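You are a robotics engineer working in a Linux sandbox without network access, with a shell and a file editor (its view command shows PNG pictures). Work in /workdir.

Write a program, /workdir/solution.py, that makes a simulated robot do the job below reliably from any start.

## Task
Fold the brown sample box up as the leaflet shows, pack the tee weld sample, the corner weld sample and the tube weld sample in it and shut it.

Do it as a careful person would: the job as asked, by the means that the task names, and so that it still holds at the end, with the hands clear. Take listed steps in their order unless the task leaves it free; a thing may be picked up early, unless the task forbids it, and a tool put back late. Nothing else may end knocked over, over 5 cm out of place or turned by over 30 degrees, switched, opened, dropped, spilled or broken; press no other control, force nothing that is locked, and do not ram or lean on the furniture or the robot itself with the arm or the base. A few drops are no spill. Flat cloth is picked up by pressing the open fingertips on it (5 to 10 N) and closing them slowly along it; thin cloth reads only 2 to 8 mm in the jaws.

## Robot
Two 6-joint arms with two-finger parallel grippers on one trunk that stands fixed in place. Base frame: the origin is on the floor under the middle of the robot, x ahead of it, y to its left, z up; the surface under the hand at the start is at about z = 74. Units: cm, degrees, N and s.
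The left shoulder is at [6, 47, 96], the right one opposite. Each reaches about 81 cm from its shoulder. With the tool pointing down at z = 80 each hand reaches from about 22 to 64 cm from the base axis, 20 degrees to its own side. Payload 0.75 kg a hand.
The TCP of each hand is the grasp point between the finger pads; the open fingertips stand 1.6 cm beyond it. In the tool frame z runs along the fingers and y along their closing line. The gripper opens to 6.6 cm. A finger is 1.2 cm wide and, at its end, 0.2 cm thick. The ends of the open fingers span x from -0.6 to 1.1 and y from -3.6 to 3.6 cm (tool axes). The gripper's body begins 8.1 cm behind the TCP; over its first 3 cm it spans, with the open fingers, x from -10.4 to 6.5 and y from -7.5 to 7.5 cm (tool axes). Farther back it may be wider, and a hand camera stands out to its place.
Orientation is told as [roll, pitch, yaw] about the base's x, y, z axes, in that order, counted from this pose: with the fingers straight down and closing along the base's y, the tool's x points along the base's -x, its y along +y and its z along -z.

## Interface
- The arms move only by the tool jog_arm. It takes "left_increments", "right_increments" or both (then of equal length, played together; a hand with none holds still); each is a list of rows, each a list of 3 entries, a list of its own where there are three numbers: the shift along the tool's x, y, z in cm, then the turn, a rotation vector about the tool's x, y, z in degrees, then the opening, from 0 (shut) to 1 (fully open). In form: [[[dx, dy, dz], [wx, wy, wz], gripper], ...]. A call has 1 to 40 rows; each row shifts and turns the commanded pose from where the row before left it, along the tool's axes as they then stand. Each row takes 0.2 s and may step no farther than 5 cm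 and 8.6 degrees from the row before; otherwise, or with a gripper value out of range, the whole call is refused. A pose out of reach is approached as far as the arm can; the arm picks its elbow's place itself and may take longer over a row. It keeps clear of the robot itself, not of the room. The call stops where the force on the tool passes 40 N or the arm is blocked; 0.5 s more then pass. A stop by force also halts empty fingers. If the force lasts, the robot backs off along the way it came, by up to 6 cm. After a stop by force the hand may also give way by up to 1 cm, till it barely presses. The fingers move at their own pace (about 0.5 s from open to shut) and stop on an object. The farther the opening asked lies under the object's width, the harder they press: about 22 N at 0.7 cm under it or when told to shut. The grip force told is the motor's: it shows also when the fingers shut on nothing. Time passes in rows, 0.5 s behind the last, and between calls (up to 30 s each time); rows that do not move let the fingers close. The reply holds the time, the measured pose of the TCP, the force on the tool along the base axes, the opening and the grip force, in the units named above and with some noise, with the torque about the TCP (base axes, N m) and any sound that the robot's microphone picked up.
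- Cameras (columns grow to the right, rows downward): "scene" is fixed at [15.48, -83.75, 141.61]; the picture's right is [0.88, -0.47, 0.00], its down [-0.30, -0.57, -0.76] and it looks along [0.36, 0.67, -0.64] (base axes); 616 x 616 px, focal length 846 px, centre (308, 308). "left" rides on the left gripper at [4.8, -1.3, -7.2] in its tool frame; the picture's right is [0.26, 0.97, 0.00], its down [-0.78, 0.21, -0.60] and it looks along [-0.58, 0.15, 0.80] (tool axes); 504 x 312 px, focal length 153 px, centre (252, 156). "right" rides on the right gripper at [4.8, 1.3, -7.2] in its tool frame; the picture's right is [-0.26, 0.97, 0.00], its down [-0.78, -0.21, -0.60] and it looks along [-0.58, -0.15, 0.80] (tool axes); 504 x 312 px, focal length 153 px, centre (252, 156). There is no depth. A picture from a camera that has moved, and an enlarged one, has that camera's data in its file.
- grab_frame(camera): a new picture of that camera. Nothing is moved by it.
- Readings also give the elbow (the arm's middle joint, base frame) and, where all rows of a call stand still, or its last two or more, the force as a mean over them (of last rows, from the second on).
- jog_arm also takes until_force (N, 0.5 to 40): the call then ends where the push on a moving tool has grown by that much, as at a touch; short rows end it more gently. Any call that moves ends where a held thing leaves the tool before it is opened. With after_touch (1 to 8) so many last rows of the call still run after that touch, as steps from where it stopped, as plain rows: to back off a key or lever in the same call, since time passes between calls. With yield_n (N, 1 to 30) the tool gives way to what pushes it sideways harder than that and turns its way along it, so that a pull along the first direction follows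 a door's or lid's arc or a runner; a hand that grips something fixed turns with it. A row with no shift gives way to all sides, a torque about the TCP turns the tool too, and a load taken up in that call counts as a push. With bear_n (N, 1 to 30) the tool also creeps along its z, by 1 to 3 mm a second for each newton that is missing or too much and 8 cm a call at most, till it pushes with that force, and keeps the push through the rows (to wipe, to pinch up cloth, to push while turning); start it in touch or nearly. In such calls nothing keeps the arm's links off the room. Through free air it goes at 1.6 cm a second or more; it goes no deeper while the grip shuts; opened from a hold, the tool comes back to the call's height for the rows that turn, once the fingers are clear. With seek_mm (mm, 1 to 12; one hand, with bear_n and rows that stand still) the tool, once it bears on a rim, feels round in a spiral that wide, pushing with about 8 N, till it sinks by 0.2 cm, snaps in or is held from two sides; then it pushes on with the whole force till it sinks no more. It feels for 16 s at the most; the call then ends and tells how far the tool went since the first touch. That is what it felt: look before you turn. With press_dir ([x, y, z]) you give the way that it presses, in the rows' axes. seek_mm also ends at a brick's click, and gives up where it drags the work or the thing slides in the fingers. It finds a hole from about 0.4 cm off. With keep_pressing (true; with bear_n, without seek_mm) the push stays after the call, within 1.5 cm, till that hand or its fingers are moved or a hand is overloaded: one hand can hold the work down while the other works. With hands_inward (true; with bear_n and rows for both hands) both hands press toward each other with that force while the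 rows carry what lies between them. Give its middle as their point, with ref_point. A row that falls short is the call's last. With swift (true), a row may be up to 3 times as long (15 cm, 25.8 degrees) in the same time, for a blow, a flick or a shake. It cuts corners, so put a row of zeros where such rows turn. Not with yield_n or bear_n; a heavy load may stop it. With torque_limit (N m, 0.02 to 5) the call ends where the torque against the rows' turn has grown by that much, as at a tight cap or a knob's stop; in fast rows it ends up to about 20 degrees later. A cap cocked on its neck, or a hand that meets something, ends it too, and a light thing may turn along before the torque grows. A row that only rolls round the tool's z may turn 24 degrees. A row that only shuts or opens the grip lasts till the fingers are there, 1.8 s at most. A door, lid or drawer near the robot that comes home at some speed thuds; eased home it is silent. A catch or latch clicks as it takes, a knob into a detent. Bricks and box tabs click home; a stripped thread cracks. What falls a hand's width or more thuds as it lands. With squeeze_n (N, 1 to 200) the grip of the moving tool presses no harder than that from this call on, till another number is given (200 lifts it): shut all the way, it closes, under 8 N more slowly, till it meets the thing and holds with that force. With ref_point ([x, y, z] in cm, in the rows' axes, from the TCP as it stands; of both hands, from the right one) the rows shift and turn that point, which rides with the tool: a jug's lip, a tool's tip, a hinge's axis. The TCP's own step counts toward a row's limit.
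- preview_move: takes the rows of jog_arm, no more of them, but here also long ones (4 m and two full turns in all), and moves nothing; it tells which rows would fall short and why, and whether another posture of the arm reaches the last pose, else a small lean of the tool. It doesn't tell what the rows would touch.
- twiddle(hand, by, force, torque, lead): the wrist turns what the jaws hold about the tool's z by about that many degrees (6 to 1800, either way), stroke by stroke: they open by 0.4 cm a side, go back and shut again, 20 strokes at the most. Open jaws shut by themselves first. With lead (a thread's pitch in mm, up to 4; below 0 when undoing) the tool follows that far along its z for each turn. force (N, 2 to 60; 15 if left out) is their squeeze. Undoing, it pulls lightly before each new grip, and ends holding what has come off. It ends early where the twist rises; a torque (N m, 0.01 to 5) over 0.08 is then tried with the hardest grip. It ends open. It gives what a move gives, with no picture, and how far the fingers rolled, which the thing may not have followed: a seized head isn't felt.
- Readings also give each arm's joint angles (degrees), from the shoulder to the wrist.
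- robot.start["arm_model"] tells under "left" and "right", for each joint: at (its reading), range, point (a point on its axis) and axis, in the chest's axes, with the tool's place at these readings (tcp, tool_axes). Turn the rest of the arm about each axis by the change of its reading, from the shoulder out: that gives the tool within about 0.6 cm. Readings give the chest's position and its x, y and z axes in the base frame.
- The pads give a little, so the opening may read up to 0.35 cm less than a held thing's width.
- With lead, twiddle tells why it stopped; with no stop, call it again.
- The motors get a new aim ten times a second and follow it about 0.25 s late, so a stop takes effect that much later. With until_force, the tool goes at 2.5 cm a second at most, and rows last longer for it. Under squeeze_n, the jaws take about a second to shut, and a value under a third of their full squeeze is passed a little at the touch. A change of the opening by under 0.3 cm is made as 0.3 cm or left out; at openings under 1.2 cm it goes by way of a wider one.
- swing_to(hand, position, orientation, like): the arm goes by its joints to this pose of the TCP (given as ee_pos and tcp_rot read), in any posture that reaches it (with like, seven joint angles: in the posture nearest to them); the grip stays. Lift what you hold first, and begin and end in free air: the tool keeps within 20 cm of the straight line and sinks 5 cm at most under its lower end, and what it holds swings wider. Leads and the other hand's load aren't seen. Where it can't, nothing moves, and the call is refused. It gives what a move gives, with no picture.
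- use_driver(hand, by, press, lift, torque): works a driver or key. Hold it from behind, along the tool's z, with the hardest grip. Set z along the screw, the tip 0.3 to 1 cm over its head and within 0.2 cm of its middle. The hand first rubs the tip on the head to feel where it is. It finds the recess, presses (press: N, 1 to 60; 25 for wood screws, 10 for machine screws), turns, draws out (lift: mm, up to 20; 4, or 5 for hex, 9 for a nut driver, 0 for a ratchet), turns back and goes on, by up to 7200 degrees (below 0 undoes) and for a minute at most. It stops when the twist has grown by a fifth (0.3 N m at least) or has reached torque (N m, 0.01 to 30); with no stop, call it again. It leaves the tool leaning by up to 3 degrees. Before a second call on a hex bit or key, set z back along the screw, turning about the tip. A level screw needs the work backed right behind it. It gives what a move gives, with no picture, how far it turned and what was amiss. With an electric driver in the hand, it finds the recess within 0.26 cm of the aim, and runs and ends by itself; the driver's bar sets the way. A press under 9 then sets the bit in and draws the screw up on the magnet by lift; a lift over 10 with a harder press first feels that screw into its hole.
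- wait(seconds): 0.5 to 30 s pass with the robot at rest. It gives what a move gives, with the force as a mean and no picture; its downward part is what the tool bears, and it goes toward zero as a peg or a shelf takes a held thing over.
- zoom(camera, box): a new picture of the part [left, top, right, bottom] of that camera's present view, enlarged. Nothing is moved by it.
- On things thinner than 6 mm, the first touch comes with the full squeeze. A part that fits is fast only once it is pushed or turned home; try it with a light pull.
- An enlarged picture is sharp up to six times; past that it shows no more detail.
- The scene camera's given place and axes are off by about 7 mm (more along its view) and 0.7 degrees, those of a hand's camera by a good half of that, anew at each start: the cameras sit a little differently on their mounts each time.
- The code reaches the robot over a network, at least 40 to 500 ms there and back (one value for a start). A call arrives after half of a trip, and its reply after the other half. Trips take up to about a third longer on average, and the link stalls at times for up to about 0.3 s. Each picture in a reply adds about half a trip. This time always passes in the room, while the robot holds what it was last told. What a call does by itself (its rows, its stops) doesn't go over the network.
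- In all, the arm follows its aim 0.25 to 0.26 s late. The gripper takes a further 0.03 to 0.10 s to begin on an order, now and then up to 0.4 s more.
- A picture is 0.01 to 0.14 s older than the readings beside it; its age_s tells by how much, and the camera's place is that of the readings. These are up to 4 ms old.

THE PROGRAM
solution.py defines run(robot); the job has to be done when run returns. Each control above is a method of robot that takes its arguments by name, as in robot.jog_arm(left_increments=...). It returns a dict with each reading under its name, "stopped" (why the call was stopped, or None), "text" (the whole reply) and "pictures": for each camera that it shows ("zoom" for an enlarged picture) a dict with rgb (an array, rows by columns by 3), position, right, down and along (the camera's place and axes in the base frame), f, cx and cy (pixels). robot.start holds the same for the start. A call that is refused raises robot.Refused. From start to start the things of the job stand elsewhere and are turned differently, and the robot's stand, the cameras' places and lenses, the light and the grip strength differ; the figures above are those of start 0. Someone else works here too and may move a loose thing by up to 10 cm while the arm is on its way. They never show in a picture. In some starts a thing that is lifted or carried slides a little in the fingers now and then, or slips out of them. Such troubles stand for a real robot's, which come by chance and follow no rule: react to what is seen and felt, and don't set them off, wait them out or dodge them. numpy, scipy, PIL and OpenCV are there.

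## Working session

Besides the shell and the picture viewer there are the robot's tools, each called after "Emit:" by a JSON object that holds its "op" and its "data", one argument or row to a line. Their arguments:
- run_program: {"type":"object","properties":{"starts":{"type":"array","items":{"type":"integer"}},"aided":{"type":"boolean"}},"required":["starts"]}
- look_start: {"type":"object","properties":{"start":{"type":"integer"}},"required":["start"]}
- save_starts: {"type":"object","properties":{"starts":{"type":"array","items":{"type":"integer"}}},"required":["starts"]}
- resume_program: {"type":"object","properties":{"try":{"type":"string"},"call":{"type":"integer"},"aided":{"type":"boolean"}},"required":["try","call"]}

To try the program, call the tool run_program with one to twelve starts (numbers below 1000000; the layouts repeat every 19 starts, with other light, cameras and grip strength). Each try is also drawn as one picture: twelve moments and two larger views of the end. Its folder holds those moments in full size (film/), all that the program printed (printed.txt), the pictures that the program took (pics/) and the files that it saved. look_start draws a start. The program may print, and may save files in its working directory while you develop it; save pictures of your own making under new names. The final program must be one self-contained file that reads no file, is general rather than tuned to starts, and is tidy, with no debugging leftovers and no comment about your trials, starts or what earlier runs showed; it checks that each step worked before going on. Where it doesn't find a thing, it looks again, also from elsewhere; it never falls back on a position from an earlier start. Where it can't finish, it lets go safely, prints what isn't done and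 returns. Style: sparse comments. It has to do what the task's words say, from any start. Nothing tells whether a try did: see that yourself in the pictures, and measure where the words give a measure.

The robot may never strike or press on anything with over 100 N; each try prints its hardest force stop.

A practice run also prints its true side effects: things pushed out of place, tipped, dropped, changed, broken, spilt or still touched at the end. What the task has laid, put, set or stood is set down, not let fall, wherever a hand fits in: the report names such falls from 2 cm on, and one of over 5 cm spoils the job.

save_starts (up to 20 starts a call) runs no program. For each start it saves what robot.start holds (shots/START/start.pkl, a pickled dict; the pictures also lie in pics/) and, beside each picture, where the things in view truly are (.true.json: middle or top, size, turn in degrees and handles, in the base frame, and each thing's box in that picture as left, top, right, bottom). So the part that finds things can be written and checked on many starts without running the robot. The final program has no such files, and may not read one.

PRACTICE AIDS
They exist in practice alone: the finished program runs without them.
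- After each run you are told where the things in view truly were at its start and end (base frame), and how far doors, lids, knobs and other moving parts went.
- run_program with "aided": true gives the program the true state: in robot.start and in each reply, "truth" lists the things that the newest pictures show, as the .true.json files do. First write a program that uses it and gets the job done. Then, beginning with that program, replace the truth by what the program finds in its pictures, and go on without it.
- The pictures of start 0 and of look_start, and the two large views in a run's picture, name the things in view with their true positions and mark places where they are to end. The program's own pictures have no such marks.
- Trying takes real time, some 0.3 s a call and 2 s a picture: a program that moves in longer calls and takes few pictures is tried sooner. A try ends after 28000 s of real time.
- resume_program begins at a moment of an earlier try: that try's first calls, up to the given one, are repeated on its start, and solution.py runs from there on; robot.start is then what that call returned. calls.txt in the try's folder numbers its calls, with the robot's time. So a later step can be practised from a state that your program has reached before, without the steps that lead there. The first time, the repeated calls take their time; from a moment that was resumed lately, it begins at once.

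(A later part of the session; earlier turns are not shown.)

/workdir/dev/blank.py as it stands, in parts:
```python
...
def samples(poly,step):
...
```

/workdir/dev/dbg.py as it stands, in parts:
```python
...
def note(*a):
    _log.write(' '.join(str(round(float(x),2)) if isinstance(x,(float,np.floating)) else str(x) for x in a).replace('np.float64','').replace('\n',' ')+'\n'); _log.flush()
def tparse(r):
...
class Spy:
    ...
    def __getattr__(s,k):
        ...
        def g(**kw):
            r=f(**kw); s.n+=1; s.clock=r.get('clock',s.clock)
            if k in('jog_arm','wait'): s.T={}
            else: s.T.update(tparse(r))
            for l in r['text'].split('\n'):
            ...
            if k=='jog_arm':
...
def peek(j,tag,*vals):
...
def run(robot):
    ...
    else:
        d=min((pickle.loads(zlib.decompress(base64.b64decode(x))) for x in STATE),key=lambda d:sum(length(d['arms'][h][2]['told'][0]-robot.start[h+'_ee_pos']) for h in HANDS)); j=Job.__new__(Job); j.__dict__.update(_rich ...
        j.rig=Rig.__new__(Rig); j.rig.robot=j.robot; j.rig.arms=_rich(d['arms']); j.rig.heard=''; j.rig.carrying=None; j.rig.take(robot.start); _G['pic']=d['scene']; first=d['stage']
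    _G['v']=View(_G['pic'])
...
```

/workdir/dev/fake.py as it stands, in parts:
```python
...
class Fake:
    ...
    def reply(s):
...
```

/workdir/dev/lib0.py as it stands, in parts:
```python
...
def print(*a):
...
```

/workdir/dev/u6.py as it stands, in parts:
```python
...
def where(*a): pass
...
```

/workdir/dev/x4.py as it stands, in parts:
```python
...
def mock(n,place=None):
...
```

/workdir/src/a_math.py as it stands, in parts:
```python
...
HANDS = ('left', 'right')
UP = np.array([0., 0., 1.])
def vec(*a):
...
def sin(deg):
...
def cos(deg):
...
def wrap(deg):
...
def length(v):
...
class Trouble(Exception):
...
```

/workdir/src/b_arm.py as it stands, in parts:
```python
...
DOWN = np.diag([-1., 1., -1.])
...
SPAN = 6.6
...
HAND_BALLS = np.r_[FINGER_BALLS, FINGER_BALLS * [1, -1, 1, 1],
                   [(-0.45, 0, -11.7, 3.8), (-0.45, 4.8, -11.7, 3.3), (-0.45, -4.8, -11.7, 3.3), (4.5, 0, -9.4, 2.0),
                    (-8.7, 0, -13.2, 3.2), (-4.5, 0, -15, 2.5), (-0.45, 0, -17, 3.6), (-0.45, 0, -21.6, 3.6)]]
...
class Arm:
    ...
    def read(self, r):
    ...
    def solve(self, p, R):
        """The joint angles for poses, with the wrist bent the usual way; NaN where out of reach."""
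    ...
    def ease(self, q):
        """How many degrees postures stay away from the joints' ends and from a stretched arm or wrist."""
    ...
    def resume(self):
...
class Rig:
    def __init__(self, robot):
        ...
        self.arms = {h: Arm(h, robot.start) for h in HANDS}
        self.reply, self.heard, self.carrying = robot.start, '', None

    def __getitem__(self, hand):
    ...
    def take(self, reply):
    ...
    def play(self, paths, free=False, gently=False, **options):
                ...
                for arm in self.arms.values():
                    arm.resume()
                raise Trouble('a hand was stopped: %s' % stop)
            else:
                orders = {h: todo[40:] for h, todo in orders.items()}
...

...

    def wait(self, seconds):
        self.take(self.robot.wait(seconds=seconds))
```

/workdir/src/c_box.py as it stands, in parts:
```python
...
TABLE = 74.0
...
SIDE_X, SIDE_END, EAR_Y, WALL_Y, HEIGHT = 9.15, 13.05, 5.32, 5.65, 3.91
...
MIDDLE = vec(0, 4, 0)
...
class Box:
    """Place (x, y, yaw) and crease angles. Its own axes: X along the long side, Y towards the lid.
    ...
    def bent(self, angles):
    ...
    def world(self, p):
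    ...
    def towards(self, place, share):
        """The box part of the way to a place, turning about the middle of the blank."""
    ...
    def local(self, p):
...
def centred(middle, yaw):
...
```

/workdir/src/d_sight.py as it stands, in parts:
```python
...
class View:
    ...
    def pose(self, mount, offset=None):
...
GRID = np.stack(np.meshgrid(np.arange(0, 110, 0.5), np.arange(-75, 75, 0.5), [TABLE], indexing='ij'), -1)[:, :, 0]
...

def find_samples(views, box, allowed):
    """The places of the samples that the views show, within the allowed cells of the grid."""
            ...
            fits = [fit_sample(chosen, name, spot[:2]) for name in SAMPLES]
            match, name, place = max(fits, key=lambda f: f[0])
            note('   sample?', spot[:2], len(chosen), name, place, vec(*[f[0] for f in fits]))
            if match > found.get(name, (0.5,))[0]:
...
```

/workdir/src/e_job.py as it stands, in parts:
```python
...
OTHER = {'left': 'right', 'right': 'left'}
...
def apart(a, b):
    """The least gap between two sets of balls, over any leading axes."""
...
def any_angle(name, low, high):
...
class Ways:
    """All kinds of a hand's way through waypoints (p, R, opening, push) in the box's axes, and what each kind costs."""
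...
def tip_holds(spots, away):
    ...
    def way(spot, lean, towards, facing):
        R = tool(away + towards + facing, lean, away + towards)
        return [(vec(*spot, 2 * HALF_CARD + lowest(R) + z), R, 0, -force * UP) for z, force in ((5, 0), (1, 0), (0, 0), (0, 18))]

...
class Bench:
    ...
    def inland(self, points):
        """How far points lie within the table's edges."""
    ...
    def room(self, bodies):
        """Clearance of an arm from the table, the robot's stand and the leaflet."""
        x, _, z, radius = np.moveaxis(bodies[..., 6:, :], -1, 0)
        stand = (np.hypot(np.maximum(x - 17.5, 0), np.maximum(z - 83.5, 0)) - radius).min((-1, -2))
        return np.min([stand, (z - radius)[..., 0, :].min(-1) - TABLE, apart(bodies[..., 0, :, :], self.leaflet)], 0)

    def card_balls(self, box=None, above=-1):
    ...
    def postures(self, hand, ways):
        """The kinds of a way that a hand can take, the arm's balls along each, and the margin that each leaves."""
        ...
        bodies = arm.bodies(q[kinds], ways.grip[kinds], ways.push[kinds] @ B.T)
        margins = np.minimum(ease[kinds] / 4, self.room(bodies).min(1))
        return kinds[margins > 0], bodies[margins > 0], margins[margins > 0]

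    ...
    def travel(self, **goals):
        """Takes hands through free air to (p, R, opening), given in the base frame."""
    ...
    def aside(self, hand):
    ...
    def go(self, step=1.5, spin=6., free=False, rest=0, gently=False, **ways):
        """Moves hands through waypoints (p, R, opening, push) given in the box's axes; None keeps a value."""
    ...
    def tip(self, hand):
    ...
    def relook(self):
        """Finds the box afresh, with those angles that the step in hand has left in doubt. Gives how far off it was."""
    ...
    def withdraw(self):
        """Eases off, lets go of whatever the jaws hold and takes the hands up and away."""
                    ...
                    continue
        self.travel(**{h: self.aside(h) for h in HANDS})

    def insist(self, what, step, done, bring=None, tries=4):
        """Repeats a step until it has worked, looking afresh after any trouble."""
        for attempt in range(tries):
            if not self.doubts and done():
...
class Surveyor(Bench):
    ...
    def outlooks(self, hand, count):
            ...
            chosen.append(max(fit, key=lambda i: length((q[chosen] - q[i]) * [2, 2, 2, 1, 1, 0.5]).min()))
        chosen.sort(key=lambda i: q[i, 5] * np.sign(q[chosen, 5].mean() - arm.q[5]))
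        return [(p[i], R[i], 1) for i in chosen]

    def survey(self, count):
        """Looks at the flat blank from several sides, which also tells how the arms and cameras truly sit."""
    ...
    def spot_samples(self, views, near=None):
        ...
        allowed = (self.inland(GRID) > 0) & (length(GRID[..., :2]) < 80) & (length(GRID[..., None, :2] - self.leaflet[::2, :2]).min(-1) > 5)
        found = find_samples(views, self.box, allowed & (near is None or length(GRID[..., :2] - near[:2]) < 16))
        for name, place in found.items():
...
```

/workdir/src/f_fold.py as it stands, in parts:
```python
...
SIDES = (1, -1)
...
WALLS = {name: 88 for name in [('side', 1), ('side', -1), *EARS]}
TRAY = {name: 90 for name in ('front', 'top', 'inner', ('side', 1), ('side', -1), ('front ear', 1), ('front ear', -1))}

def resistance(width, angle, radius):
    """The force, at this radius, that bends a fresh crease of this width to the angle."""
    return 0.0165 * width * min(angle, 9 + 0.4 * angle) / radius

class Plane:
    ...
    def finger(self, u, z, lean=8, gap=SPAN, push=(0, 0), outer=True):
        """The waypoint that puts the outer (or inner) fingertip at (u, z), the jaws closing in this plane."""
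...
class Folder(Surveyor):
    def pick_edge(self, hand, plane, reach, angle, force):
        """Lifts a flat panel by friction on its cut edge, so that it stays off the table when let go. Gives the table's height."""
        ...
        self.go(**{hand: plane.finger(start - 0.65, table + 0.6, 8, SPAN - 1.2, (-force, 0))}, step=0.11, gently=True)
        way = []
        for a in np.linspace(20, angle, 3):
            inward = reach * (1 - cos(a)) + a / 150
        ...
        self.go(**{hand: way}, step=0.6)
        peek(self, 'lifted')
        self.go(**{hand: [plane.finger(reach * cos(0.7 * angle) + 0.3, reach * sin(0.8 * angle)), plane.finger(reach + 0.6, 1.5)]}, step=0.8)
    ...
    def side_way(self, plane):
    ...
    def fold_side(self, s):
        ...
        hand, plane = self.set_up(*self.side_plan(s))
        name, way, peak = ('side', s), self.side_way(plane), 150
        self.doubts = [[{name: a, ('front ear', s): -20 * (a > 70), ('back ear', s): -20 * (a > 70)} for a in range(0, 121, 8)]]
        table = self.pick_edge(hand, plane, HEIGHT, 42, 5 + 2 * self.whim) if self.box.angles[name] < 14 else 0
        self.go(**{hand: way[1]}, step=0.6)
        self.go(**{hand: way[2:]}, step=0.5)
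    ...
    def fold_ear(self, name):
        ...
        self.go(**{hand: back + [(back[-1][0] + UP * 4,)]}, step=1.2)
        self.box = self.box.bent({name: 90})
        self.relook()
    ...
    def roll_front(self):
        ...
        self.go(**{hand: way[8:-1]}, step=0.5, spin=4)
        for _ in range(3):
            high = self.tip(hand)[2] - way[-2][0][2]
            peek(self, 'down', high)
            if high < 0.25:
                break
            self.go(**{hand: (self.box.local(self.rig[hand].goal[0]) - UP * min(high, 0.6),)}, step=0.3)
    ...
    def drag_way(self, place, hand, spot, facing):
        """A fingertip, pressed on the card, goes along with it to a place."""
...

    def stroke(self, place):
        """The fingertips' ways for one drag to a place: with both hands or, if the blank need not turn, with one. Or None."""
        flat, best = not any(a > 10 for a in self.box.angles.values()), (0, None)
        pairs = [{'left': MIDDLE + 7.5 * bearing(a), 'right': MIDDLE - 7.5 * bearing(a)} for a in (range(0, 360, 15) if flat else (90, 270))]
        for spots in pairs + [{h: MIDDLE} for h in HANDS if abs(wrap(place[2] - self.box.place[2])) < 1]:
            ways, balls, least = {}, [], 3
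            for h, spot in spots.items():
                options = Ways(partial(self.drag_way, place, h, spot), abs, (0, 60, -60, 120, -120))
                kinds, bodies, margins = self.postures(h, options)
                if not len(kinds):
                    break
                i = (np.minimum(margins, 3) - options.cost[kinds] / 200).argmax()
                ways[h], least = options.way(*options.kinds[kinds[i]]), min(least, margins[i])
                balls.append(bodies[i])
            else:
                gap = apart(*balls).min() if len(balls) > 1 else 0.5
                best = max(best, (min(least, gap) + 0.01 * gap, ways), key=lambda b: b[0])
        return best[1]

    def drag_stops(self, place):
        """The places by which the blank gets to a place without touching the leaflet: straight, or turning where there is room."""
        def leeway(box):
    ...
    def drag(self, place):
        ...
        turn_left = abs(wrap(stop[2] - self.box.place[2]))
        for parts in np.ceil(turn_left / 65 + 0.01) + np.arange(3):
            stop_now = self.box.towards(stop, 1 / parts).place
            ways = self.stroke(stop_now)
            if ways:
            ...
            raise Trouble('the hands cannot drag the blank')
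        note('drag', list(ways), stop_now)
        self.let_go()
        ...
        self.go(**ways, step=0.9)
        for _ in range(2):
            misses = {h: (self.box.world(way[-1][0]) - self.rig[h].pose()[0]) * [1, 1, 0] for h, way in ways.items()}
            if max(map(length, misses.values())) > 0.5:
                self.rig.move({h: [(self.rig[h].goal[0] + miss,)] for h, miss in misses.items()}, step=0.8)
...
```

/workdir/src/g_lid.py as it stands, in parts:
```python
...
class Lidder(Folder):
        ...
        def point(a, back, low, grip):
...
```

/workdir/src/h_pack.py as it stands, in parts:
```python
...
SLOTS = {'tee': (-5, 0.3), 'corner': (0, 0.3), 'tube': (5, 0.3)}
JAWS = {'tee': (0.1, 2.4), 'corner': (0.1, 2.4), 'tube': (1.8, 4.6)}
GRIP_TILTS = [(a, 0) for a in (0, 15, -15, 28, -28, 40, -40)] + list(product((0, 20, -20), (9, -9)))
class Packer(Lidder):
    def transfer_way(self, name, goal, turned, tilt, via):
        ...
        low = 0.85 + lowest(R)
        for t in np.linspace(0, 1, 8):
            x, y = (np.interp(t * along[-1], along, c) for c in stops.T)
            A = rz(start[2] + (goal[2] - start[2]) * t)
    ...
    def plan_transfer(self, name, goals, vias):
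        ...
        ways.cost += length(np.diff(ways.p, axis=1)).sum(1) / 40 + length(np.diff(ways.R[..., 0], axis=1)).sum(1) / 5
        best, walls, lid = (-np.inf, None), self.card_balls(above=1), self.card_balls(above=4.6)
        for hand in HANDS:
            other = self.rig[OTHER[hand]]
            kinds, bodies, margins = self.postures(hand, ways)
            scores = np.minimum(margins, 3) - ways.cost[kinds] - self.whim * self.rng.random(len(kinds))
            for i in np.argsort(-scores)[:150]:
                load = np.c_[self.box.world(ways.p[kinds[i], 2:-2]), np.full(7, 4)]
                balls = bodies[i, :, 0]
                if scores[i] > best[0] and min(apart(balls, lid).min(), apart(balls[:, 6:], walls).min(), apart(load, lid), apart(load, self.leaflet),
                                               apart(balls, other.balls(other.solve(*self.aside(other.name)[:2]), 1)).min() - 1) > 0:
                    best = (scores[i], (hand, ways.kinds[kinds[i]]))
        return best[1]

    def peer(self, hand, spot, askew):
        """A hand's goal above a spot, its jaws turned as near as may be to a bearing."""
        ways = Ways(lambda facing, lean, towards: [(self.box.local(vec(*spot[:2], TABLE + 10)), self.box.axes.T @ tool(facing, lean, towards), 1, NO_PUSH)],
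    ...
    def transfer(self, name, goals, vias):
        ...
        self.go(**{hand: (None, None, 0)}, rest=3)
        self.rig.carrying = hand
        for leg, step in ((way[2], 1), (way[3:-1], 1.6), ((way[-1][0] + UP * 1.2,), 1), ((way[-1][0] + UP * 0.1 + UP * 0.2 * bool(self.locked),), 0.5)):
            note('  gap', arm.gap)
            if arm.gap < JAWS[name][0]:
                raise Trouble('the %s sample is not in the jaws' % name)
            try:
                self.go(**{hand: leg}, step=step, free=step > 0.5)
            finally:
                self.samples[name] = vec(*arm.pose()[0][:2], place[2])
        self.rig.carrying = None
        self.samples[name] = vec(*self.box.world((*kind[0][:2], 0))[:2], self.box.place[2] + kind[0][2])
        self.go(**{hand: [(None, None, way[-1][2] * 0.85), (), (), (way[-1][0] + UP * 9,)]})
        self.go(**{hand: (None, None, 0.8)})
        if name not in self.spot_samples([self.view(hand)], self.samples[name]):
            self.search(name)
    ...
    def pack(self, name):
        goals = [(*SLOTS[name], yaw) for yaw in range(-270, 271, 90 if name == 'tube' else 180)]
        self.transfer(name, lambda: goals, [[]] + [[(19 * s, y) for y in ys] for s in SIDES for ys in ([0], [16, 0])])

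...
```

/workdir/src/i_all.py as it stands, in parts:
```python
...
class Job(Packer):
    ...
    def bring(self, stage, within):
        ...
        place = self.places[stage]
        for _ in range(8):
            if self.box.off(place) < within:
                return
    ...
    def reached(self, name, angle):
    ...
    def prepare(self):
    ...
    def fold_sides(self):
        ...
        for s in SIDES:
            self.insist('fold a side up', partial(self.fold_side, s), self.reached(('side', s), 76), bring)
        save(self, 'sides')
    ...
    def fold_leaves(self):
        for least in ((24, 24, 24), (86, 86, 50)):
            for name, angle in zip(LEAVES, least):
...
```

```bash
cd /workdir && cp -r src src_v2 && python3 - <<'EOF'
import re
def sub(f,a,b,n=1):
    s=open(f).read(); assert s.count(a)>=1,(f,a); assert n==0 or s.count(a)==n,(f,a,s.count(a)); open(f,'w').write(s.replace(a,b))
A,D,E,F,G,H,I=('src/'+x for x in ('b_arm.py','d_sight.py','e_job.py','f_fold.py','g_lid.py','h_pack.py','i_all.py'))
# resync
sub(A,"        self.reply, self.heard, self.carrying = robot.start, '', None\n","        self.reply, self.heard, self.carrying, self.adrift = robot.start, '', None, False\n")
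sub(A,"""                    arm.resume()
                raise Trouble('a hand was stopped: %s' % stop)""","""                    arm.resume()
                self.adrift = not stop
                raise Trouble('a hand was stopped: %s' % (stop or 'out of reach'))""")
sub(A,"""    def wait(self, seconds):""","""    def restate(self):
        \"\"\"Gives the commanded poses anew, which are not known after a move has fallen short.\"\"\"
        for h, arm in self.arms.items():
            turned = Rotation.from_matrix(arm.cmd[1] @ DOWN).as_euler('xyz', degrees=True)
            try:
                self.take(self.robot.swing_to(hand=h, position=arm.cmd[0].tolist(), orientation=turned.tolist(), like=list(self.reply[h + '_joint angles'])))
            except self.robot.Refused:
                return
        self.adrift = False

    def wait(self, seconds):""")
sub(E,"""        self.travel(**{h: self.aside(h) for h in HANDS})

    def insist""","""        self.travel(**{h: self.aside(h) for h in HANDS})
        if self.rig.adrift:
            self.rig.restate()

    def insist""")
# room
sub(E,"""        x, _, z, radius = np.moveaxis(bodies[..., 6:, :], -1, 0)
        stand = (np.hypot(np.maximum(x - 17.5, 0), np.maximum(z - 83.5, 0)) - radius).min((-1, -2))
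        return np.min([stand, (z - radius)[..., 0, :].min(-1) - TABLE, apart(bodies[..., 0, :, :], self.leaflet)], 0)
""","""        (x, y, z, radius), foot = np.moveaxis(bodies, -1, 0), self.rig['left'].shoulder
        stand = np.hypot(np.maximum(x - 17.5, 0), np.maximum(z - 83.5, 0)) - radius
        post = np.hypot(np.hypot(x - foot[0], np.abs(y) - foot[1]), np.maximum(z - foot[2] - 2, 0)) - 10.5 - radius
        return np.min([stand.min((-1, -2)), post[..., :len(HAND_BALLS)].min((-1, -2)), (z - radius)[..., 0, 6:].min(-1) - TABLE,
                       apart(bodies[..., 0, :, :], self.leaflet)], 0)
""")
sub(E,"""        margins = np.minimum(ease[kinds] / 4, self.room(bodies).min(1))
""","""        backing = np.where(ways.push[kinds, :, 2] < -5, self.inland(self.box.world(ways.p[kinds])) - 1, 99)
        margins = np.min([ease[kinds] / 4, self.room(bodies).min(1), backing.min(1)], 0)
""")
sub(E,"(0, 0), (0, 18))]","(0, 0), (0, 16))]")
sub(E,"""        chosen.sort(key=lambda i: q[i, 5] * np.sign(q[chosen, 5].mean() - arm.q[5]))
        return [(p[i], R[i], 1) for i in chosen]""","""        return [(p[i], R[i], 1) for i in sorted(chosen, key=lambda i: q[i, 5], reverse=bool(q[chosen, 5].mean() < arm.q[5]))]""")
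sub(E,"""        for _ in range(3):
            views = self.survey(count)
            if views:
                return views
""","""        for _ in range(4):
            try:
                views = self.survey(count)
                if views:
                    return views
            except Trouble as trouble:
                note('TROUBLE survey', trouble)
                self.withdraw()
""")
sub(E,"find_samples(views, self.box, allowed & (near is None or length(GRID[..., :2] - near[:2]) < 16))","find_samples(views, self.box, allowed & (near is None or length(GRID[..., :2] - near[:2]) < 16), self.samples)")
sub(D,"def find_samples(views, box, allowed):","def find_samples(views, box, allowed, known):")
sub(D,"match, name, place = max(fits, key=lambda f: f[0])\n            note('   sample?'","match, name, place = max(fits, key=lambda f: f[0] + 0.1 * (f[1] in known and length(known[f[1]][:2] - spot[:2]) < 2.5))\n            if match > 0.42: note('   sample?'")
# pick
s=open(F).read()
a=s.index("        way = []\n        for a in np.linspace(20, angle, 3):"); b=s.index("        peek(self, 'lifted')")
s=s[:a]+"""        way = [plane.finger(start - 0.6 - reach * (1 - cos(a)) - a / 150, table + reach * sin(a), 8, SPAN - 1.2, (-force * cos(a), 0))
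               for a in np.linspace(14, angle, 6)]
        self.go(**{hand: way}, step=reach / 20, gently=True)
"""+s[b:]
s=s.replace("""        name, way, peak = ('side', s), self.side_way(plane), 150
        self.doubts = [[{name: a, ('front ear', s): -20 * (a > 70), ('back ear', s): -20 * (a > 70)} for a in range(0, 121, 8)]]
        table = self.pick_edge(hand, plane, HEIGHT, 42, 5 + 2 * self.whim) if self.box.angles[name] < 14 else 0
""","""        name, way, peak, table = ('side', s), self.side_way(plane), 150, 0
        if self.box.angles[name] < 10:
            self.doubts = [any_angle(name, 0, 40)]
            table = self.pick_edge(hand, plane, HEIGHT, 42 + 5 * self.whim, 5 + self.whim)
            self.relook()
            if self.box.angles[name] < 8:
                return
        self.doubts = [[{name: a, ('front ear', s): -20 * (a > 70), ('back ear', s): -20 * (a > 70)} for a in range(0, 121, 8)]]
""")
s=s.replace("self.box = self.box.bent({name: 90})","self.box = self.box.bent({name: 96})")
a=s.index("    def stroke(self, place):"); b=s.index("    def drag_stops")
s=s[:a]+'''    def stroke(self, place):
        """The fingertips' ways for one drag to a place: with both hands or, if the blank need not turn, with one. Or None."""
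        spots, options = [vec(*spot, 0) for name, some in DRAG_SPOTS.items() if self.box.angles.get(name, 0) < 10 for spot in some], []
        for h in HANDS:
            ways = Ways(partial(self.drag_way, place, h), lambda spot, facing: abs(facing) / 200, spots, (0, 60, -60, 120, -120), check=slice(0, None, 2))
            kinds, bodies, margins = self.postures(h, ways)
            margins = np.minimum(margins, apart(bodies[:, 0, 0], self.card_balls(above=1)))
            options.append([(h, ways.kinds[k], b, min(m, 3), ways.cost[k]) for k, b, m in zip(kinds, bodies, margins) if m > 0])
        best, choice = -np.inf, ()
        for left, right in product(*options):
            spread = length(left[1][0] - right[1][0])
            bonus = min(spread, 24) / 6 - left[4] - right[4]
            if spread > 11 and min(left[3], right[3]) + bonus > best:
                least = min(left[3], right[3], apart(left[2], right[2]).min())
                if least > 0.3 and least + bonus > best:
                    best, choice = least + bonus, (left, right)
        if not choice and abs(wrap(place[2] - self.box.place[2])) < 1:
            choice = sorted(options[0] + options[1], key=lambda o: o[4] - o[3] + length(o[1][0] - MIDDLE) / 5)[:1]
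        return {h: self.drag_way(place, h, *kind) for h, kind, *_ in choice}

'''+s[b:]
s=s.replace("""        for parts in np.ceil(turn_left / 65 + 0.01) + np.arange(3):
            stop_now = self.box.towards(stop, 1 / parts).place
            ways""","""        stops = [self.box.towards(stop, 1 / parts).place for parts in np.ceil(turn_left / 65 + 0.01) + np.arange(3)]
        for stop_now in stops + [centred(Box(stop).world(MIDDLE), self.box.place[2]).place]:
            ways""")
s=s.replace("note('drag', list(ways), stop_now)","note('drag', {h: w[0][0][:2] for h, w in ways.items()}, stop_now)")
s=s.replace("""        for _ in range(2):
            misses = {h: (self.box.world(way[-1][0]) - self.rig[h].pose()[0]) * [1, 1, 0] for h, way in ways.items()}
            if max(map(length, misses.values())) > 0.5:""","""        for _ in range(3):
            misses = {h: (self.box.world(way[-1][0]) - self.rig[h].pose()[0]) * [1, 1, 0] for h, way in ways.items()}
            note('  misses', *misses.values())
            if max(map(length, misses.values())) > 0.3:""")
s=s.replace("""

def resistance(""","""DRAG_SPOTS = {'base': list(product((-6, 0, 6), (-3, 3))), 'lid': list(product((-6, 0, 6), (12, 17))), 'front': list(product((-6, 0, 6), [-7.6])),
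              ('side', -1): [(-11, 0)], ('side', 1): [(11, 0)]}


def resistance(""",1)
open(F,'w').write(s)
sub(I,"for _ in range(8):\n            if self.box.off","for _ in range(12):\n            if self.box.off")
sub(I,"self.reached(('side', s), 76), bring)","self.reached(('side', s), 76), bring, tries=6)")
sub(I,"(86, 86, 50)","(90, 90, 50)")
# carrying
sub(H,"""                if scores[i] > best[0] and min(apart(balls, lid).min()""","""                if scores[i] > best[0] and self.inland(load).min() > least and min(apart(balls, lid).min()""")
sub(H,"""        for hand in HANDS:
            other = self.rig[OTHER[hand]]
""","""        least = min(2, self.inland(self.samples[name]) - 0.5)
        for hand in HANDS:
            other = self.rig[OTHER[hand]]
""")
sub(H,"[[]] + [[(19 * s, y) for y in ys] for s in SIDES for ys in ([0], [16, 0])]","[[]] + [[(x * s, y) for y in ys] for s in SIDES for x, ys in ((14, [4]), (14, [18, 4]), (19, [0]), (19, [16, 0]))]")
s=open(H).read()
a=s.index("        self.rig.carrying = hand\n"); b=s.index("        self.rig.carrying = None\n")
s=s[:a]+"""        self.rig.carrying = hand
        try:
            for leg, step in ((way[2], 1), (way[3:-1], 1.6), ((way[-1][0] + UP * 1.2,), 1), ((way[-1][0] + UP * 0.1 + UP * 0.2 * bool(self.locked),), 0.5)):
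                note('  gap', arm.gap)
                if arm.gap < JAWS[name][0]:
                    raise Trouble('the %s sample is not in the jaws' % name)
                self.go(**{hand: leg}, step=step, free=step > 0.5)
        except Trouble:
            if arm.gap > JAWS[name][0]:
                k = 2 + np.argmin([length(point[0][:2] - self.tip(hand)[:2]) for point in way[2:-1]])
                self.go(**{hand: way[k:1:-1] + [(way[1][0] + UP * 0.1,)]}, step=1)
            self.samples[name] = vec(*arm.pose()[0][:2], place[2])
            raise
"""+s[b:]
open(H,'w').write(s)
EOF
sed -i 's/j.rig.carrying=None;/j.rig.carrying=None; j.rig.adrift=False;/' dev/dbg.py; sed -i "s/if k in('jog_arm','wait')/if k in('jog_arm','wait','swing_to')/" dev/dbg.py
(python3 dev/x6.py "range(0,10)" > /tmp/a.txt 2>&1 &  python3 dev/x6.py "range(10,19)" > /tmp/b.txt 2>&1; wait); cut -c1-330 /tmp/a.txt /tmp/b.txt; cat dev/fake.py | head -40
```

```text
0 7s 101:[ 3 10 11  5  4] GAVE UP could not fold a side up
1 10s 63:[14 15 12  6  6] GAVE UP could not fold a side up
2 4s 34:[12 18 14  6  6] GAVE UP could not fold a side up
3 5s 44:[15 12 10  6  3] GAVE UP could not fold a side up
4 8s 82:[ 4 11  8  5  5] GAVE UP could not fold a side up
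5 8s 62:[ 8 13  6  5  5] GAVE UP could not fold a side up
6 9s 46:[13 18 11  6  6] GAVE UP could not fold a side up
7 7s 51:[13 11 13  6  6] GAVE UP could not fold a side up
8 4s 30:[14 14 12  6  5] GAVE UP could not fold a side up
9 8s 101:[ 6  9 11  5  5] GAVE UP could not fold a side up
10 12s 51:[ 6  5 10  3  6] GAVE UP could not fold a side up
11 9s 64:[11 12 11  6  5] GAVE UP could not fold a side up
12 6s 46:[11 11 11  6  6] GAVE UP could not fold a side up
13 8s 72:[ 6 12  5  6  6] GAVE UP could not fold a side up
14 10s 81:[5 9 9 6 6] GAVE UP could not fold a side up
15 9s 83:[ 3 11 12  5  6] GAVE UP could not fold a side up
16 5s 51:[10 12 11  5  5] GAVE UP could not fold a side up
17 5s 36:[13 21 10  6  2] GAVE UP could not fold a side up
18 5s 47:[14 13  8  6  5] GAVE UP could not fold a side up
# kinematic stand-in for the robot: checks paths offline
class Fake:
    class Refused(Exception): pass
    def __init__(s,S):
        s.start=S; s.arms={h:Arm(h,S) for h in HANDS}; s.cmd={h:a.told for h,a in s.arms.items()}; s.q={h:a.q for h,a in s.arms.items()}; s.g={h:1. for h in HANDS}; s.clock=0; s.log=[]
    def reply(s):
        r=dict(s.start,clock=round(s.clock,1),stopped=None,text='')
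        for h,a in s.arms.items():
            p,R=s.cmd[h]; q=s.q[h]; k=-a.side
            r[h+'_ee_pos']=list(p); r[h+'_tcp_rot']=Rotation.from_matrix(R@DOWN.T).as_euler('xyz',degrees=True); r[h+'_joint angles']=[k*q[0],q[1],0,q[2],k*q[3],q[4],k*q[5]]; r[h+'_finger_gap']=6.6*s.g[h]; r[h+'_grip_force']=0
        return r
    def jog_arm(s,**kw):
        rows={h:kw[h+'_increments'] for h in HANDS if h+'_increments' in kw}; n=len(next(iter(rows.values()))); assert all(len(r)==n for r in rows.values()) and 0<n<=40
        for i in range(n):
            for h in rows:
                d,w,g=rows[h][i]; k=3 if kw.get('swift') else 1; assert np.linalg.norm(d)<=5*k and np.linalg.norm(w)<=8.6*k and 0<=g<=1,(d,w,g)
                p,R=s.cmd[h]; s.cmd[h]=(p+R@d,R@turn(w)); s.g[h]=g; a=s.arms[h]; q=a.ik(s.cmd[h][0]+s.cmd[h][1]@TIP,s.cmd[h][1],s.q[h]); assert q is not None; s.q[h]=q
            B={h:s.arms[h].balls(s.q[h],s.g[h]) for h in HANDS}
            s.log.append((s.clock+.2*i,apart(*B.values()),*[s.arms[h].ease(s.q[h]) for h in HANDS],*[(B[h][6:,2]-B[h][6:,3]).min()-74 for h in HANDS]))
        s.clock+=.2*n+.7; return s.reply()
    def grab_frame(s,camera): return s.reply()
    def zoom(s,**k): return s.reply()
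    def wait(s,seconds): s.clock+=seconds; return s.reply()
    def report(s,tag=''):
        if s.log: L=np.array(s.log); print(f'{tag:14s} t={s.clock:.0f} apart/easeL/easeR/lowL/lowR',L.min(0)[1:].round(1)); s.log=[]
```

```bash
cd /workdir && python3 - <<'EOF'
f='src/f_fold.py'; s=open(f).read()
s=s.replace("""5 + self.whim)
            self.relook()""","""5 + self.whim)
            self.box = self.box.bent({name: 14})
            self.relook()""")
open(f,'w').write(s)
EOF
(python3 dev/x6.py "range(0,10)" > /tmp/a.txt 2>&1 &  python3 dev/x6.py "range(10,19)" > /tmp/b.txt 2>&1; wait); cut -c1-330 /tmp/a.txt /tmp/b.txt
```

```text
0 12s 101:[ 3 10 11  5  4] 272:[3 7 5 1 1] 340:[ 3 10 13  0  4] 384:[ 4 11 21  3  8] 501:[ 1 12  8  3  0] 587:[ 3 16 10  8  7] 627:[ 1 16 14  6 11]
1 15s 63:[14 15 12  6  6] 230:[ 2 11  5  1  1] 314:[2 6 0 0 3] 358:[ 3 11 10  3  8] 476:[ 2 11  6  3  1] 554:[ 3 16 15  8  7] 594:[ 1 16 14  6 11]
2 9s 34:[12 18 14  6  6] 193:[2 9 5 1 1] 276:[3 9 4 0 3] 320:[ 4 11 13  3  8] 438:[ 1 12  8  3  0] 517:[ 3 13  4  8  5] 557:[ 1 16 14  6 10]
3 10s 44:[15 12 10  6  3] 214:[3 7 5 1 1] 296:[3 7 8 0 3] 340:[ 4 11 21  3  8] 458:[ 1 12  8  3  0] 537:[ 3 11 12  7  7] 577:[ 1 16 14  6 11]
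4 15s 82:[ 4 11  8  5  5] 241:[2 9 5 1 1] 323:[ 2 12  0  1  3] 367:[ 3 11 10  3  8] 485:[ 1 12  8  3  0] 574:[ 3 12 14  8  7] 614:[ 1 16 14  6 11]
5 15s 62:[ 8 13  6  5  5] 222:[2 9 5 1 1] 303:[ 2 12  0  1  3] 348:[ 3 11 10  3  8] 466:[ 1 12  8  3  0] 544:[ 3 15 14  8  7] 584:[ 1 15 14  6 11]
6 15s 46:[13 18 11  6  6] 206:[2 9 5 1 1] 288:[ 2 12  0  1  3] 332:[ 3 11 10  3  8] 450:[ 2 11  6  3  1] 530:[ 3 11 14  7  7] 569:[ 1 16 14  6 11]
7 14s 51:[13 11 13  6  6] 219:[ 2 12  5  1  1] 302:[3 8 7 0 4] 346:[ 4 11 21  3  8] 463:[ 1 12  8  3  0] ('pack the tee sample', Trouble('no hand can move the tee sample')) ('pack the tee sample', Trouble('no hand can move the tee sample')) ('pack the tee sample', Trouble('no hand can move the tee sample')) ('pack the tee sample
8 10s 30:[14 14 12  6  5] 200:[3 7 5 1 1] 282:[3 7 8 0 3] 326:[ 4 11 21  3  8] 443:[ 1 12  8  3  0] 521:[ 3  7 13  8  5] 561:[ 1 16 14  6 10]
9 13s 101:[ 6  9 11  5  5] 269:[ 3 10  3  1  1] 338:[3 9 6 0 4] 382:[ 4 11 21  3  8] 500:[ 1 12  8  3  0] 583:[ 3 15  9  8  7] 622:[ 1 16 14  6 11]
10 20s 51:[ 6  5 10  3  6] 217:[2 6 3 0 1] 301:[ 3  7 10  4  5] 346:[ 5 24 12  8  3] 461:[3 7 8 1 1] 542:[ 2 12 28  7 14] 582:[ 2 20 20 11  6]
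11 14s 64:[11 12 11  6  5] 224:[2 9 5 1 1] 305:[ 2 12  0  1  3] 350:[ 3 11 10  3  8] 466:[ 2 11  6  2  0] 546:[ 3  9 14  8  7] 586:[ 1 16 14  6 11]
12 11s 46:[11 11 11  6  6] 221:[3 7 5 1 1] 289:[ 3 10 13  0  4] 333:[ 4 11 21  3  8] 451:[ 1 12  8  3  0] 531:[ 3 16 14  8  7] 571:[ 1 16 14  6 11]
13 14s 72:[ 6 12  5  6  6] 237:[ 3 12  5  1  1] 318:[3 8 8 0 4] 362:[ 4 11 21  3  8] 479:[ 1 12  8  3  0] ('pack the tee sample', Trouble('no hand can move the tee sample')) ('pack the tee sample', Trouble('no hand can move the tee sample')) ('pack the tee sample', Trouble('no hand can move the tee sample')) ('pack the tee sampl
14 15s 81:[5 9 9 6 6] 248:[ 2 12  5  1  1] 331:[3 8 7 0 4] 375:[ 4 11 21  3  8] 492:[ 1 12  8  3  0] ('pack the tee sample', Trouble('no hand can move the tee sample')) ('pack the tee sample', Trouble('no hand can move the tee sample')) ('pack the tee sample', Trouble('no hand can move the tee sample')) ('pack the tee sample', T
15 13s 83:[ 3 11 12  5  6] 247:[ 3 12  5  1  1] 328:[3 8 8 0 4] 372:[ 4 11 21  3  8] 489:[ 1 12  8  3  0] ('pack the tee sample', Trouble('no hand can move the tee sample')) ('pack the tee sample', Trouble('no hand can move the tee sample')) ('pack the tee sample', Trouble('no hand can move the tee sample')) ('pack the tee sampl
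16 11s 51:[10 12 11  5  5] 220:[3 7 5 1 1] 289:[ 3 10 13  0  4] 333:[ 4 11 21  3  8] 450:[ 1 12  8  3  0] 531:[ 3 12 14  8  7] 571:[ 1 16 14  6 11]
17 11s 36:[13 21 10  6  2] 203:[2 9 7 1 1] 286:[3 8 7 0 3] 330:[ 4 12 18  3  8] 447:[ 2 11  6  2  0] 527:[ 3 14 12  8  7] 566:[ 1 13 15  6 11]
18 11s 47:[14 13  8  6  5] 211:[ 3 12  5  1  1] 295:[ 3 11  8  0  3] 339:[ 4 11 19  3  8] 456:[ 1 12  8  3  0] 536:[ 3 16 12  8  7] 576:[ 1 16 14  6 11]
```

```bash
cd /workdir && python3 - <<'EOF'
f='src/h_pack.py'; s=open(f).read()
a=s.index("        best, walls, lid = (-np.inf"); b=s.index("    def peer(")
s=s[:a]+"""        best, walls, lid = (-np.inf, None), self.card_balls(above=1), self.card_balls(above=4.6)
        load = np.concatenate([self.box.world(ways.p[:, 2:-2]), np.full((len(ways.p), 7, 1), 4)], -1)
        clear = (self.inland(load).min(1) > min(2, self.inland(self.samples[name]) - 0.5)) & (apart(load, np.r_[lid, self.leaflet]) > 0)
        for hand in HANDS:
            other = self.rig[OTHER[hand]]
            idle = other.balls(other.solve(*self.aside(other.name)[:2]), 1)
            kinds, bodies, margins = self.postures(hand, ways)
            scores = np.where(clear[kinds], np.minimum(margins, 3) - ways.cost[kinds] - self.whim * self.rng.random(len(kinds)), -np.inf)
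            for i in np.argsort(-scores):
                balls = bodies[i, :, 0]
                if scores[i] > best[0] and min(apart(balls, lid).min(), apart(balls[:, 6:], walls).min(), apart(balls, idle).min() - 1) > 0:
                    best = (scores[i], (hand, ways.kinds[kinds[i]]))
        return best[1]

"""+s[b:]
open(f,'w').write(s)
EOF
(python3 dev/x6.py "[7,13]" v > /tmp/a.txt 2>&1 &  python3 dev/x6.py "[14,15]" v > /tmp/b.txt 2>&1; wait); grep -hE "^transfer|^[0-9]+ " /tmp/a.txt /tmp/b.txt | sed 's/np.float64//g' | cut -c1-250
```

```text
transfer tee ('left', (((-28.019913367237145), (-0.5426369804253353), (80.0)), 0, (0, 0), []))
transfer tube ('right', (((27.764427960426044), (4.852477720743542), (-76.0)), 0, (0, 0), []))
7 11s 51:[13 11 13  6  6] 219:[ 2 12  5  1  1] 302:[3 8 7 0 4] 346:[ 4 11 21  3  8] 463:[ 1 12  8  3  0] ('pack the tee sample', Trouble('no hand can move the tee sample')) ('pack the tee sample', Trouble('no hand can move the tee sample')) ('pack th
transfer tee ('left', (((-35.43069696953588), (-12.233793861796155), (47.0)), 180, (0, 0), []))
transfer corner ('left', (((-37.48613474696069), (11.865483628268457), (-97.0)), 0, (-15, 0), []))
transfer tube ('right', (((22.010688929585907), (6.10979319167224), (97.0)), 0, (0, 0), []))
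13 13s 72:[ 6 12  5  6  6] 237:[ 3 12  5  1  1] 318:[3 8 8 0 4] 362:[ 4 11 21  3  8] 479:[ 1 12  8  3  0] ('pack the tee sample', Trouble('no hand can move the tee sample')) ('pack the tee sample', Trouble('no hand can move the tee sample')) ('pack t
transfer tee ('left', (((31.121415121724553), (-1.3067214015597317), (23.0)), 180, (0, 0), []))
transfer corner ('left', (((20.947497068596913), (20.636190698894104), (32.0)), 0, (0, 0), []))
transfer tube ('right', (((-16.898311160352016), (-20.70017101204535), (-9.0)), 135, (0, 0), []))
14 13s 81:[5 9 9 6 6] 248:[ 2 12  5  1  1] 331:[3 8 7 0 4] 375:[ 4 11 21  3  8] 492:[ 1 12  8  3  0] ('pack the tee sample', Trouble('no hand can move the tee sample')) ('pack the tee sample', Trouble('no hand can move the tee sample')) ('pack the te
transfer tee ('left', (((-41.764534638258226), (-7.446049049645669), (167.0)), 0, (0, 0), []))
transfer corner ('left', (((-36.95888661869697), (-15.625642383796642), (19.0)), 180, (0, 0), []))
transfer tube ('right', (((21.72996942533137), (-3.1509409347310817), (-137.0)), 0, (0, 0), []))
15 13s 83:[ 3 11 12  5  6] 247:[ 3 12  5  1  1] 328:[3 8 8 0 4] 372:[ 4 11 21  3  8] 489:[ 1 12  8  3  0] ('pack the tee sample', Trouble('no hand can move the tee sample')) ('pack the tee sample', Trouble('no hand can move the tee sample')) ('pack t
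```

```bash
cd /workdir && cat > /tmp/t.py <<'EOF'
import sys
sys.argv=sys.argv[:1]
exec(open('/workdir/dev/x4.py').read())
JAWS={k:(-1,v[1]) for k,v in JAWS.items()}
def note(*a): pass
for n in (7,13,14,15):
    F,j=mock(n); j.take_stock=lambda n:None; j.find_things=lambda:None; table_sides=lambda v:j.table
    j.prepare()
    j.box=Box(j.places['lid'],{**WALLS,**TRAY,'back':40,'flap':60,('wing',1):100,('wing',-1):100}); j.locked=list(TRAY)
    print(n,j.box.place,{k:(v.round(0),j.box.local((*v[:2],74))[:2].round(0),j.inland(v).round(1)) for k,v in j.samples.items()})
    print('  inland',[(p,j.inland(j.box.world((*p,0))).round(1)) for p in ((-14,4),(-14,18),(-19,16),(-19,0),(-9,0),(-9,-5.5),(-5,0))], 'leaflet',j.leaflet[::8,:2].round(0)[[0,-1]].tolist())
EOF
python3 /tmp/t.py | sed 's/np.float64//g; s/array//g'
```

```text
7 [ 35.  -1. -33.] {'tee': (([33., 27.,  0.]), ([-17.,  22.]), (7.6)), 'corner': (([  62.,   21., -143.]), ([11., 33.]), (36.9)), 'tube': (([  48.,  -27., -156.]), ([ 25., -15.]), (23.0))}
  inland [((-14, 4), (0.2)), ((-14, 18), (7.8)), ((-19, 16), (2.5)), ((-19, 0), (-6.1)), ((-9, 0), (2.3)), ((-9, -5.5), (-0.7)), ((-5, 0), (5.7))] leaflet [[76.0, 32.0], [72.0, -6.0]]
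13 [ 35.  -1. -33.] {'tee': (([ 33.,  27., -55.]), ([-17.,  22.]), (8.0)), 'corner': (([  57.,   24., -199.]), ([ 5., 33.]), (32.0)), 'tube': (([ 39., -33.,  -5.]), ([ 21., -25.]), (13.9))}
  inland [((-14, 4), (0.4)), ((-14, 18), (8.1)), ((-19, 16), (2.8)), ((-19, 0), (-5.9)), ((-9, 0), (2.5)), ((-9, -5.5), (-0.5)), ((-5, 0), (5.8))] leaflet [[73.0, 15.0], [72.0, -23.0]]
14 [ 35.  -1. -33.] {'tee': (([57., 24., 81.]), ([ 5., 33.]), (31.6)), 'corner': (([33., 27., 90.]), ([-17.,  22.]), (7.6)), 'tube': (([ 48., -27.,  49.]), ([ 25., -15.]), (23.0))}
  inland [((-14, 4), (0.2)), ((-14, 18), (7.7)), ((-19, 16), (2.4)), ((-19, 0), (-6.2)), ((-9, 0), (2.3)), ((-9, -5.5), (-0.7)), ((-5, 0), (5.7))] leaflet [[72.0, 10.0], [72.0, -28.0]]
15 [ 35.  -1. -33.] {'tee': (([42., 30., 65.]), ([-11.,  30.]), (17.0)), 'corner': (([ 33.,  27., -83.]), ([-17.,  22.]), (8.0)), 'tube': (([  33.,  -33., -239.]), ([ 16., -28.]), (8.0))}
  inland [((-14, 4), (0.4)), ((-14, 18), (8.1)), ((-19, 16), (2.8)), ((-19, 0), (-5.9)), ((-9, 0), (2.5)), ((-9, -5.5), (-0.5)), ((-5, 0), (5.8))] leaflet [[70.0, 14.0], [70.0, -24.0]]
```

```bash
cd /workdir && python3 - <<'EOF'
f='src/h_pack.py'; s=open(f).read()
s=s.replace("((14, [4]), (14, [18, 4]), (19, [0]), (19, [16, 0]))","((13.5, [7]), (13.5, [24, 7]), (19, [0]), (19, [18, 0]))")
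s=s.replace("for t in np.linspace(0, 1, 8):\n            x, y","for t in np.linspace(0, 1, 12):\n            x, y")
s=s.replace("""        load = np.concatenate([self.box.world(ways.p[:, 2:-2]), np.full((len(ways.p), 7, 1), 4)], -1)
""","""        load = np.pad(self.box.world(ways.p[:, 2:-2]), ((0, 0), (0, 0), (0, 1)), constant_values=4)
""")
s=s.replace("min(2, self.inland(self.samples[name]) - 0.5)","min(1.5, self.inland(self.samples[name]) - 0.5)")
open(f,'w').write(s)
EOF
(python3 dev/x6.py "[7,13]" v > /tmp/a.txt 2>&1 &  python3 dev/x6.py "[14,15]" v > /tmp/b.txt 2>&1; wait); grep -hE "^transfer.*0.3,|^[0-9]+ " /tmp/a.txt /tmp/b.txt | sed 's/np.float64//g' | cut -c1-250
```

```text
transfer tee ('left', ((-5, 0.3, 90), 0, (0, 0), [(-13.5, 7)]))
7 15s 51:[13 11 13  6  6] 219:[ 2 12  5  1  1] 302:[3 8 7 0 4] 346:[ 4 11 21  3  8] 463:[ 1 12  8  3  0] ('pack the corner sample', Trouble('no hand can move the corner sample')) ('pack the corner sample', Trouble('no hand can move the corner sample'
transfer tee ('left', ((-5, 0.3, -90), 180, (0, 0), [(-13.5, 7)]))
13 14s 71:[ 6 12  5  6  6] 236:[ 3 12  5  1  1] 318:[3 8 8 0 4] 361:[ 4 11 21  3  8] 479:[ 1 12  8  3  0] ('pack the corner sample', Trouble('no hand can move the corner sample')) ('pack the corner sample', Trouble('no hand can move the corner sample
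transfer tee ('left', ((-5, 0.3, 90), 180, (0, 0), [(-13.5, 24), (-13.5, 7)]))
transfer corner ('left', ((0, 0.3, 90), 0, (0, 0), [(-13.5, 24), (-13.5, 7)]))
transfer tube ('right', ((5, 0.3, 90), 45, (0, 0), []))
14 19s 83:[5 9 9 6 6] 250:[ 2 12  5  1  1] 333:[3 8 7 0 4] 377:[ 4 11 21  3  8] 495:[ 1 12  8  3  0] 579:[ 3 12 15  8  7] 620:[ 1 16 14  6 11]
transfer tee ('left', ((-5, 0.3, 90), 0, (0, 0), [(-13.5, 24), (-13.5, 7)]))
transfer corner ('left', ((0, 0.3, -270), 0, (0, 0), [(-13.5, 7)]))
transfer tube ('right', ((5, 0.3, 180), 135, (0, 0), []))
15 15s 86:[ 3 11 12  5  6] 250:[ 3 12  5  1  1] 331:[3 8 8 0 4] 375:[ 4 11 21  3  8] 492:[ 1 12  8  3  0] 579:[ 3 15 14  8  7] 618:[ 1 16 14  6 11]
```

```bash
cd /workdir && cat > /tmp/t.py <<'EOF'
import sys
sys.argv=sys.argv[:1]
exec(open('/workdir/dev/x4.py').read())
def note(*a): pass
for n,c in ((13,(57,24,-199)),(7,(62.2,21,-143))):
    F,j=mock(n); j.samples['corner']=vec(*c)
    j.box=Box((35,-1,-33),{**WALLS,**TRAY,'back':40,'flap':60,('wing',1):100,('wing',-1):100}); j.locked=list(TRAY)
    name='corner'; goals = [(*SLOTS[name], yaw) for yaw in range(-270, 271, 180)]
    for via in [[(-13.5,24),(-13.5,7)],[(13.5,24),(13.5,7)],[(19,18),(19,0)]]:
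        ways = Ways(partial(j.transfer_way, name), lambda *a:0, goals, (0,180), GRIP_TILTS, [via])
        load = np.pad(j.box.world(ways.p[:, 2:-2]), ((0, 0), (0, 0), (0, 1)), constant_values=4); lid=j.card_balls(above=4.6)
        print(n,via,'inland',j.inland(load).min(1).max().round(1),'lid',apart(load,lid).max().round(1),'leaf',apart(load,j.leaflet).max().round(1),[(h,len(j.postures(h,ways)[0]), max([apart(b[:,0],lid).min().round(1) for b in j.postures(h,ways)[1]],default=None)) for h in HANDS])
EOF
python3 /tmp/t.py | sed 's/np.float64//g; s/array//g'
```

```text
13 [(-13.5, 24), (-13.5, 7)] inland 3.7 lid 1.9 leaf 11.8 [('left', 11, (3.4)), ('right', 0, None)]
13 [(13.5, 24), (13.5, 7)] inland 15.3 lid 1.1 leaf 8.3 [('left', 2, (-1.0)), ('right', 0, None)]
13 [(19, 18), (19, 0)] inland 15.6 lid 5.0 leaf 6.9 [('left', 0, None), ('right', 0, None)]
7 [(-13.5, 24), (-13.5, 7)] inland 3.8 lid 1.4 leaf 5.1 [('left', 5, (2.4)), ('right', 0, None)]
7 [(13.5, 24), (13.5, 7)] inland 15.0 lid 0.7 leaf 5.1 [('left', 1, (-3.1)), ('right', 0, None)]
7 [(19, 18), (19, 0)] inland 15.4 lid 5.3 leaf 5.1 [('left', 0, None), ('right', 0, None)]
```

```bash
cd /workdir && cat >> /tmp/t.py <<'EOF'
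    ways = Ways(partial(j.transfer_way, name), lambda *a:0, goals, (0,180), GRIP_TILTS, [[(-13.5,24),(-13.5,7)]])
    load = np.pad(j.box.world(ways.p[:, 2:-2]), ((0, 0), (0, 0), (0, 1)), constant_values=4); walls=j.card_balls(above=1)
    o=j.rig['right']; idle=o.balls(o.solve(*j.aside('right')[:2]),1)
    for k,b,m in zip(*j.postures('left',ways)): print('   ',ways.kinds[k][:3],np.round([m,j.inland(load[k]).min(),apart(load[k],lid),apart(b[:,0],lid).min(),apart(b[:,0,6:],walls).min(),apart(b[:,0],idle).min()],1))
EOF
python3 /tmp/t.py | sed 's/np.float64//g; s/array//g' | grep '^   '
```

```text
    ((0, 0.3, -270), 0, (0, 0)) [ 2.6  1.4  1.2  1.4  1.4 15.3]
    ((0, 0.3, -270), 0, (-15, 0)) [ 3.   1.4  1.2  3.4  3.4 16.9]
    ((0, 0.3, -270), 0, (0, 9)) [ 1.6  1.4  1.2  1.   1.  14.8]
    ((0, 0.3, -270), 0, (0, -9)) [ 2.2  1.4  1.2  0.9  0.9 16.1]
    ((0, 0.3, -270), 0, (-20, 9)) [ 3.1  1.4  1.2  2.   2.  17.3]
    ((0, 0.3, -90), 0, (0, 0)) [ 2.3  3.7 -0.6  0.3  0.3 18.3]
    ((0, 0.3, -90), 0, (0, 9)) [ 2.7  3.7 -0.6  1.8  1.8 19.1]
    ((0, 0.3, -90), 0, (-20, 9)) [ 1.1  3.7 -0.6  2.7  2.2 12.7]
    ((0, 0.3, 90), 180, (28, 0)) [ 1.5  3.2 -0.4 -2.2 -2.2 24.9]
    ((0, 0.3, 90), 180, (0, 9)) [ 0.8  3.2 -0.4  1.   1.  20. ]
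    ((0, 0.3, 90), 180, (20, 9)) [ 3.9  3.2 -0.4 -2.3 -2.3 24.2]
    ((0, 0.3, -270), 0, (-20, 9)) [ 1.3  1.2  1.2  2.4  2.4 17.3]
    ((0, 0.3, -90), 0, (-20, 9)) [ 1.6  3.8 -1.   1.1  1.1 12.7]
    ((0, 0.3, -90), 180, (20, -9)) [ 1.1  3.8 -1.  -1.9 -1.9 12.1]
    ((0, 0.3, 90), 180, (40, 0)) [ 0.2  2.6 -0.1 -2.6 -2.6 26.8]
    ((0, 0.3, 90), 180, (20, -9)) [ 2.   2.6 -0.1 -2.1 -2.1 23.5]
```

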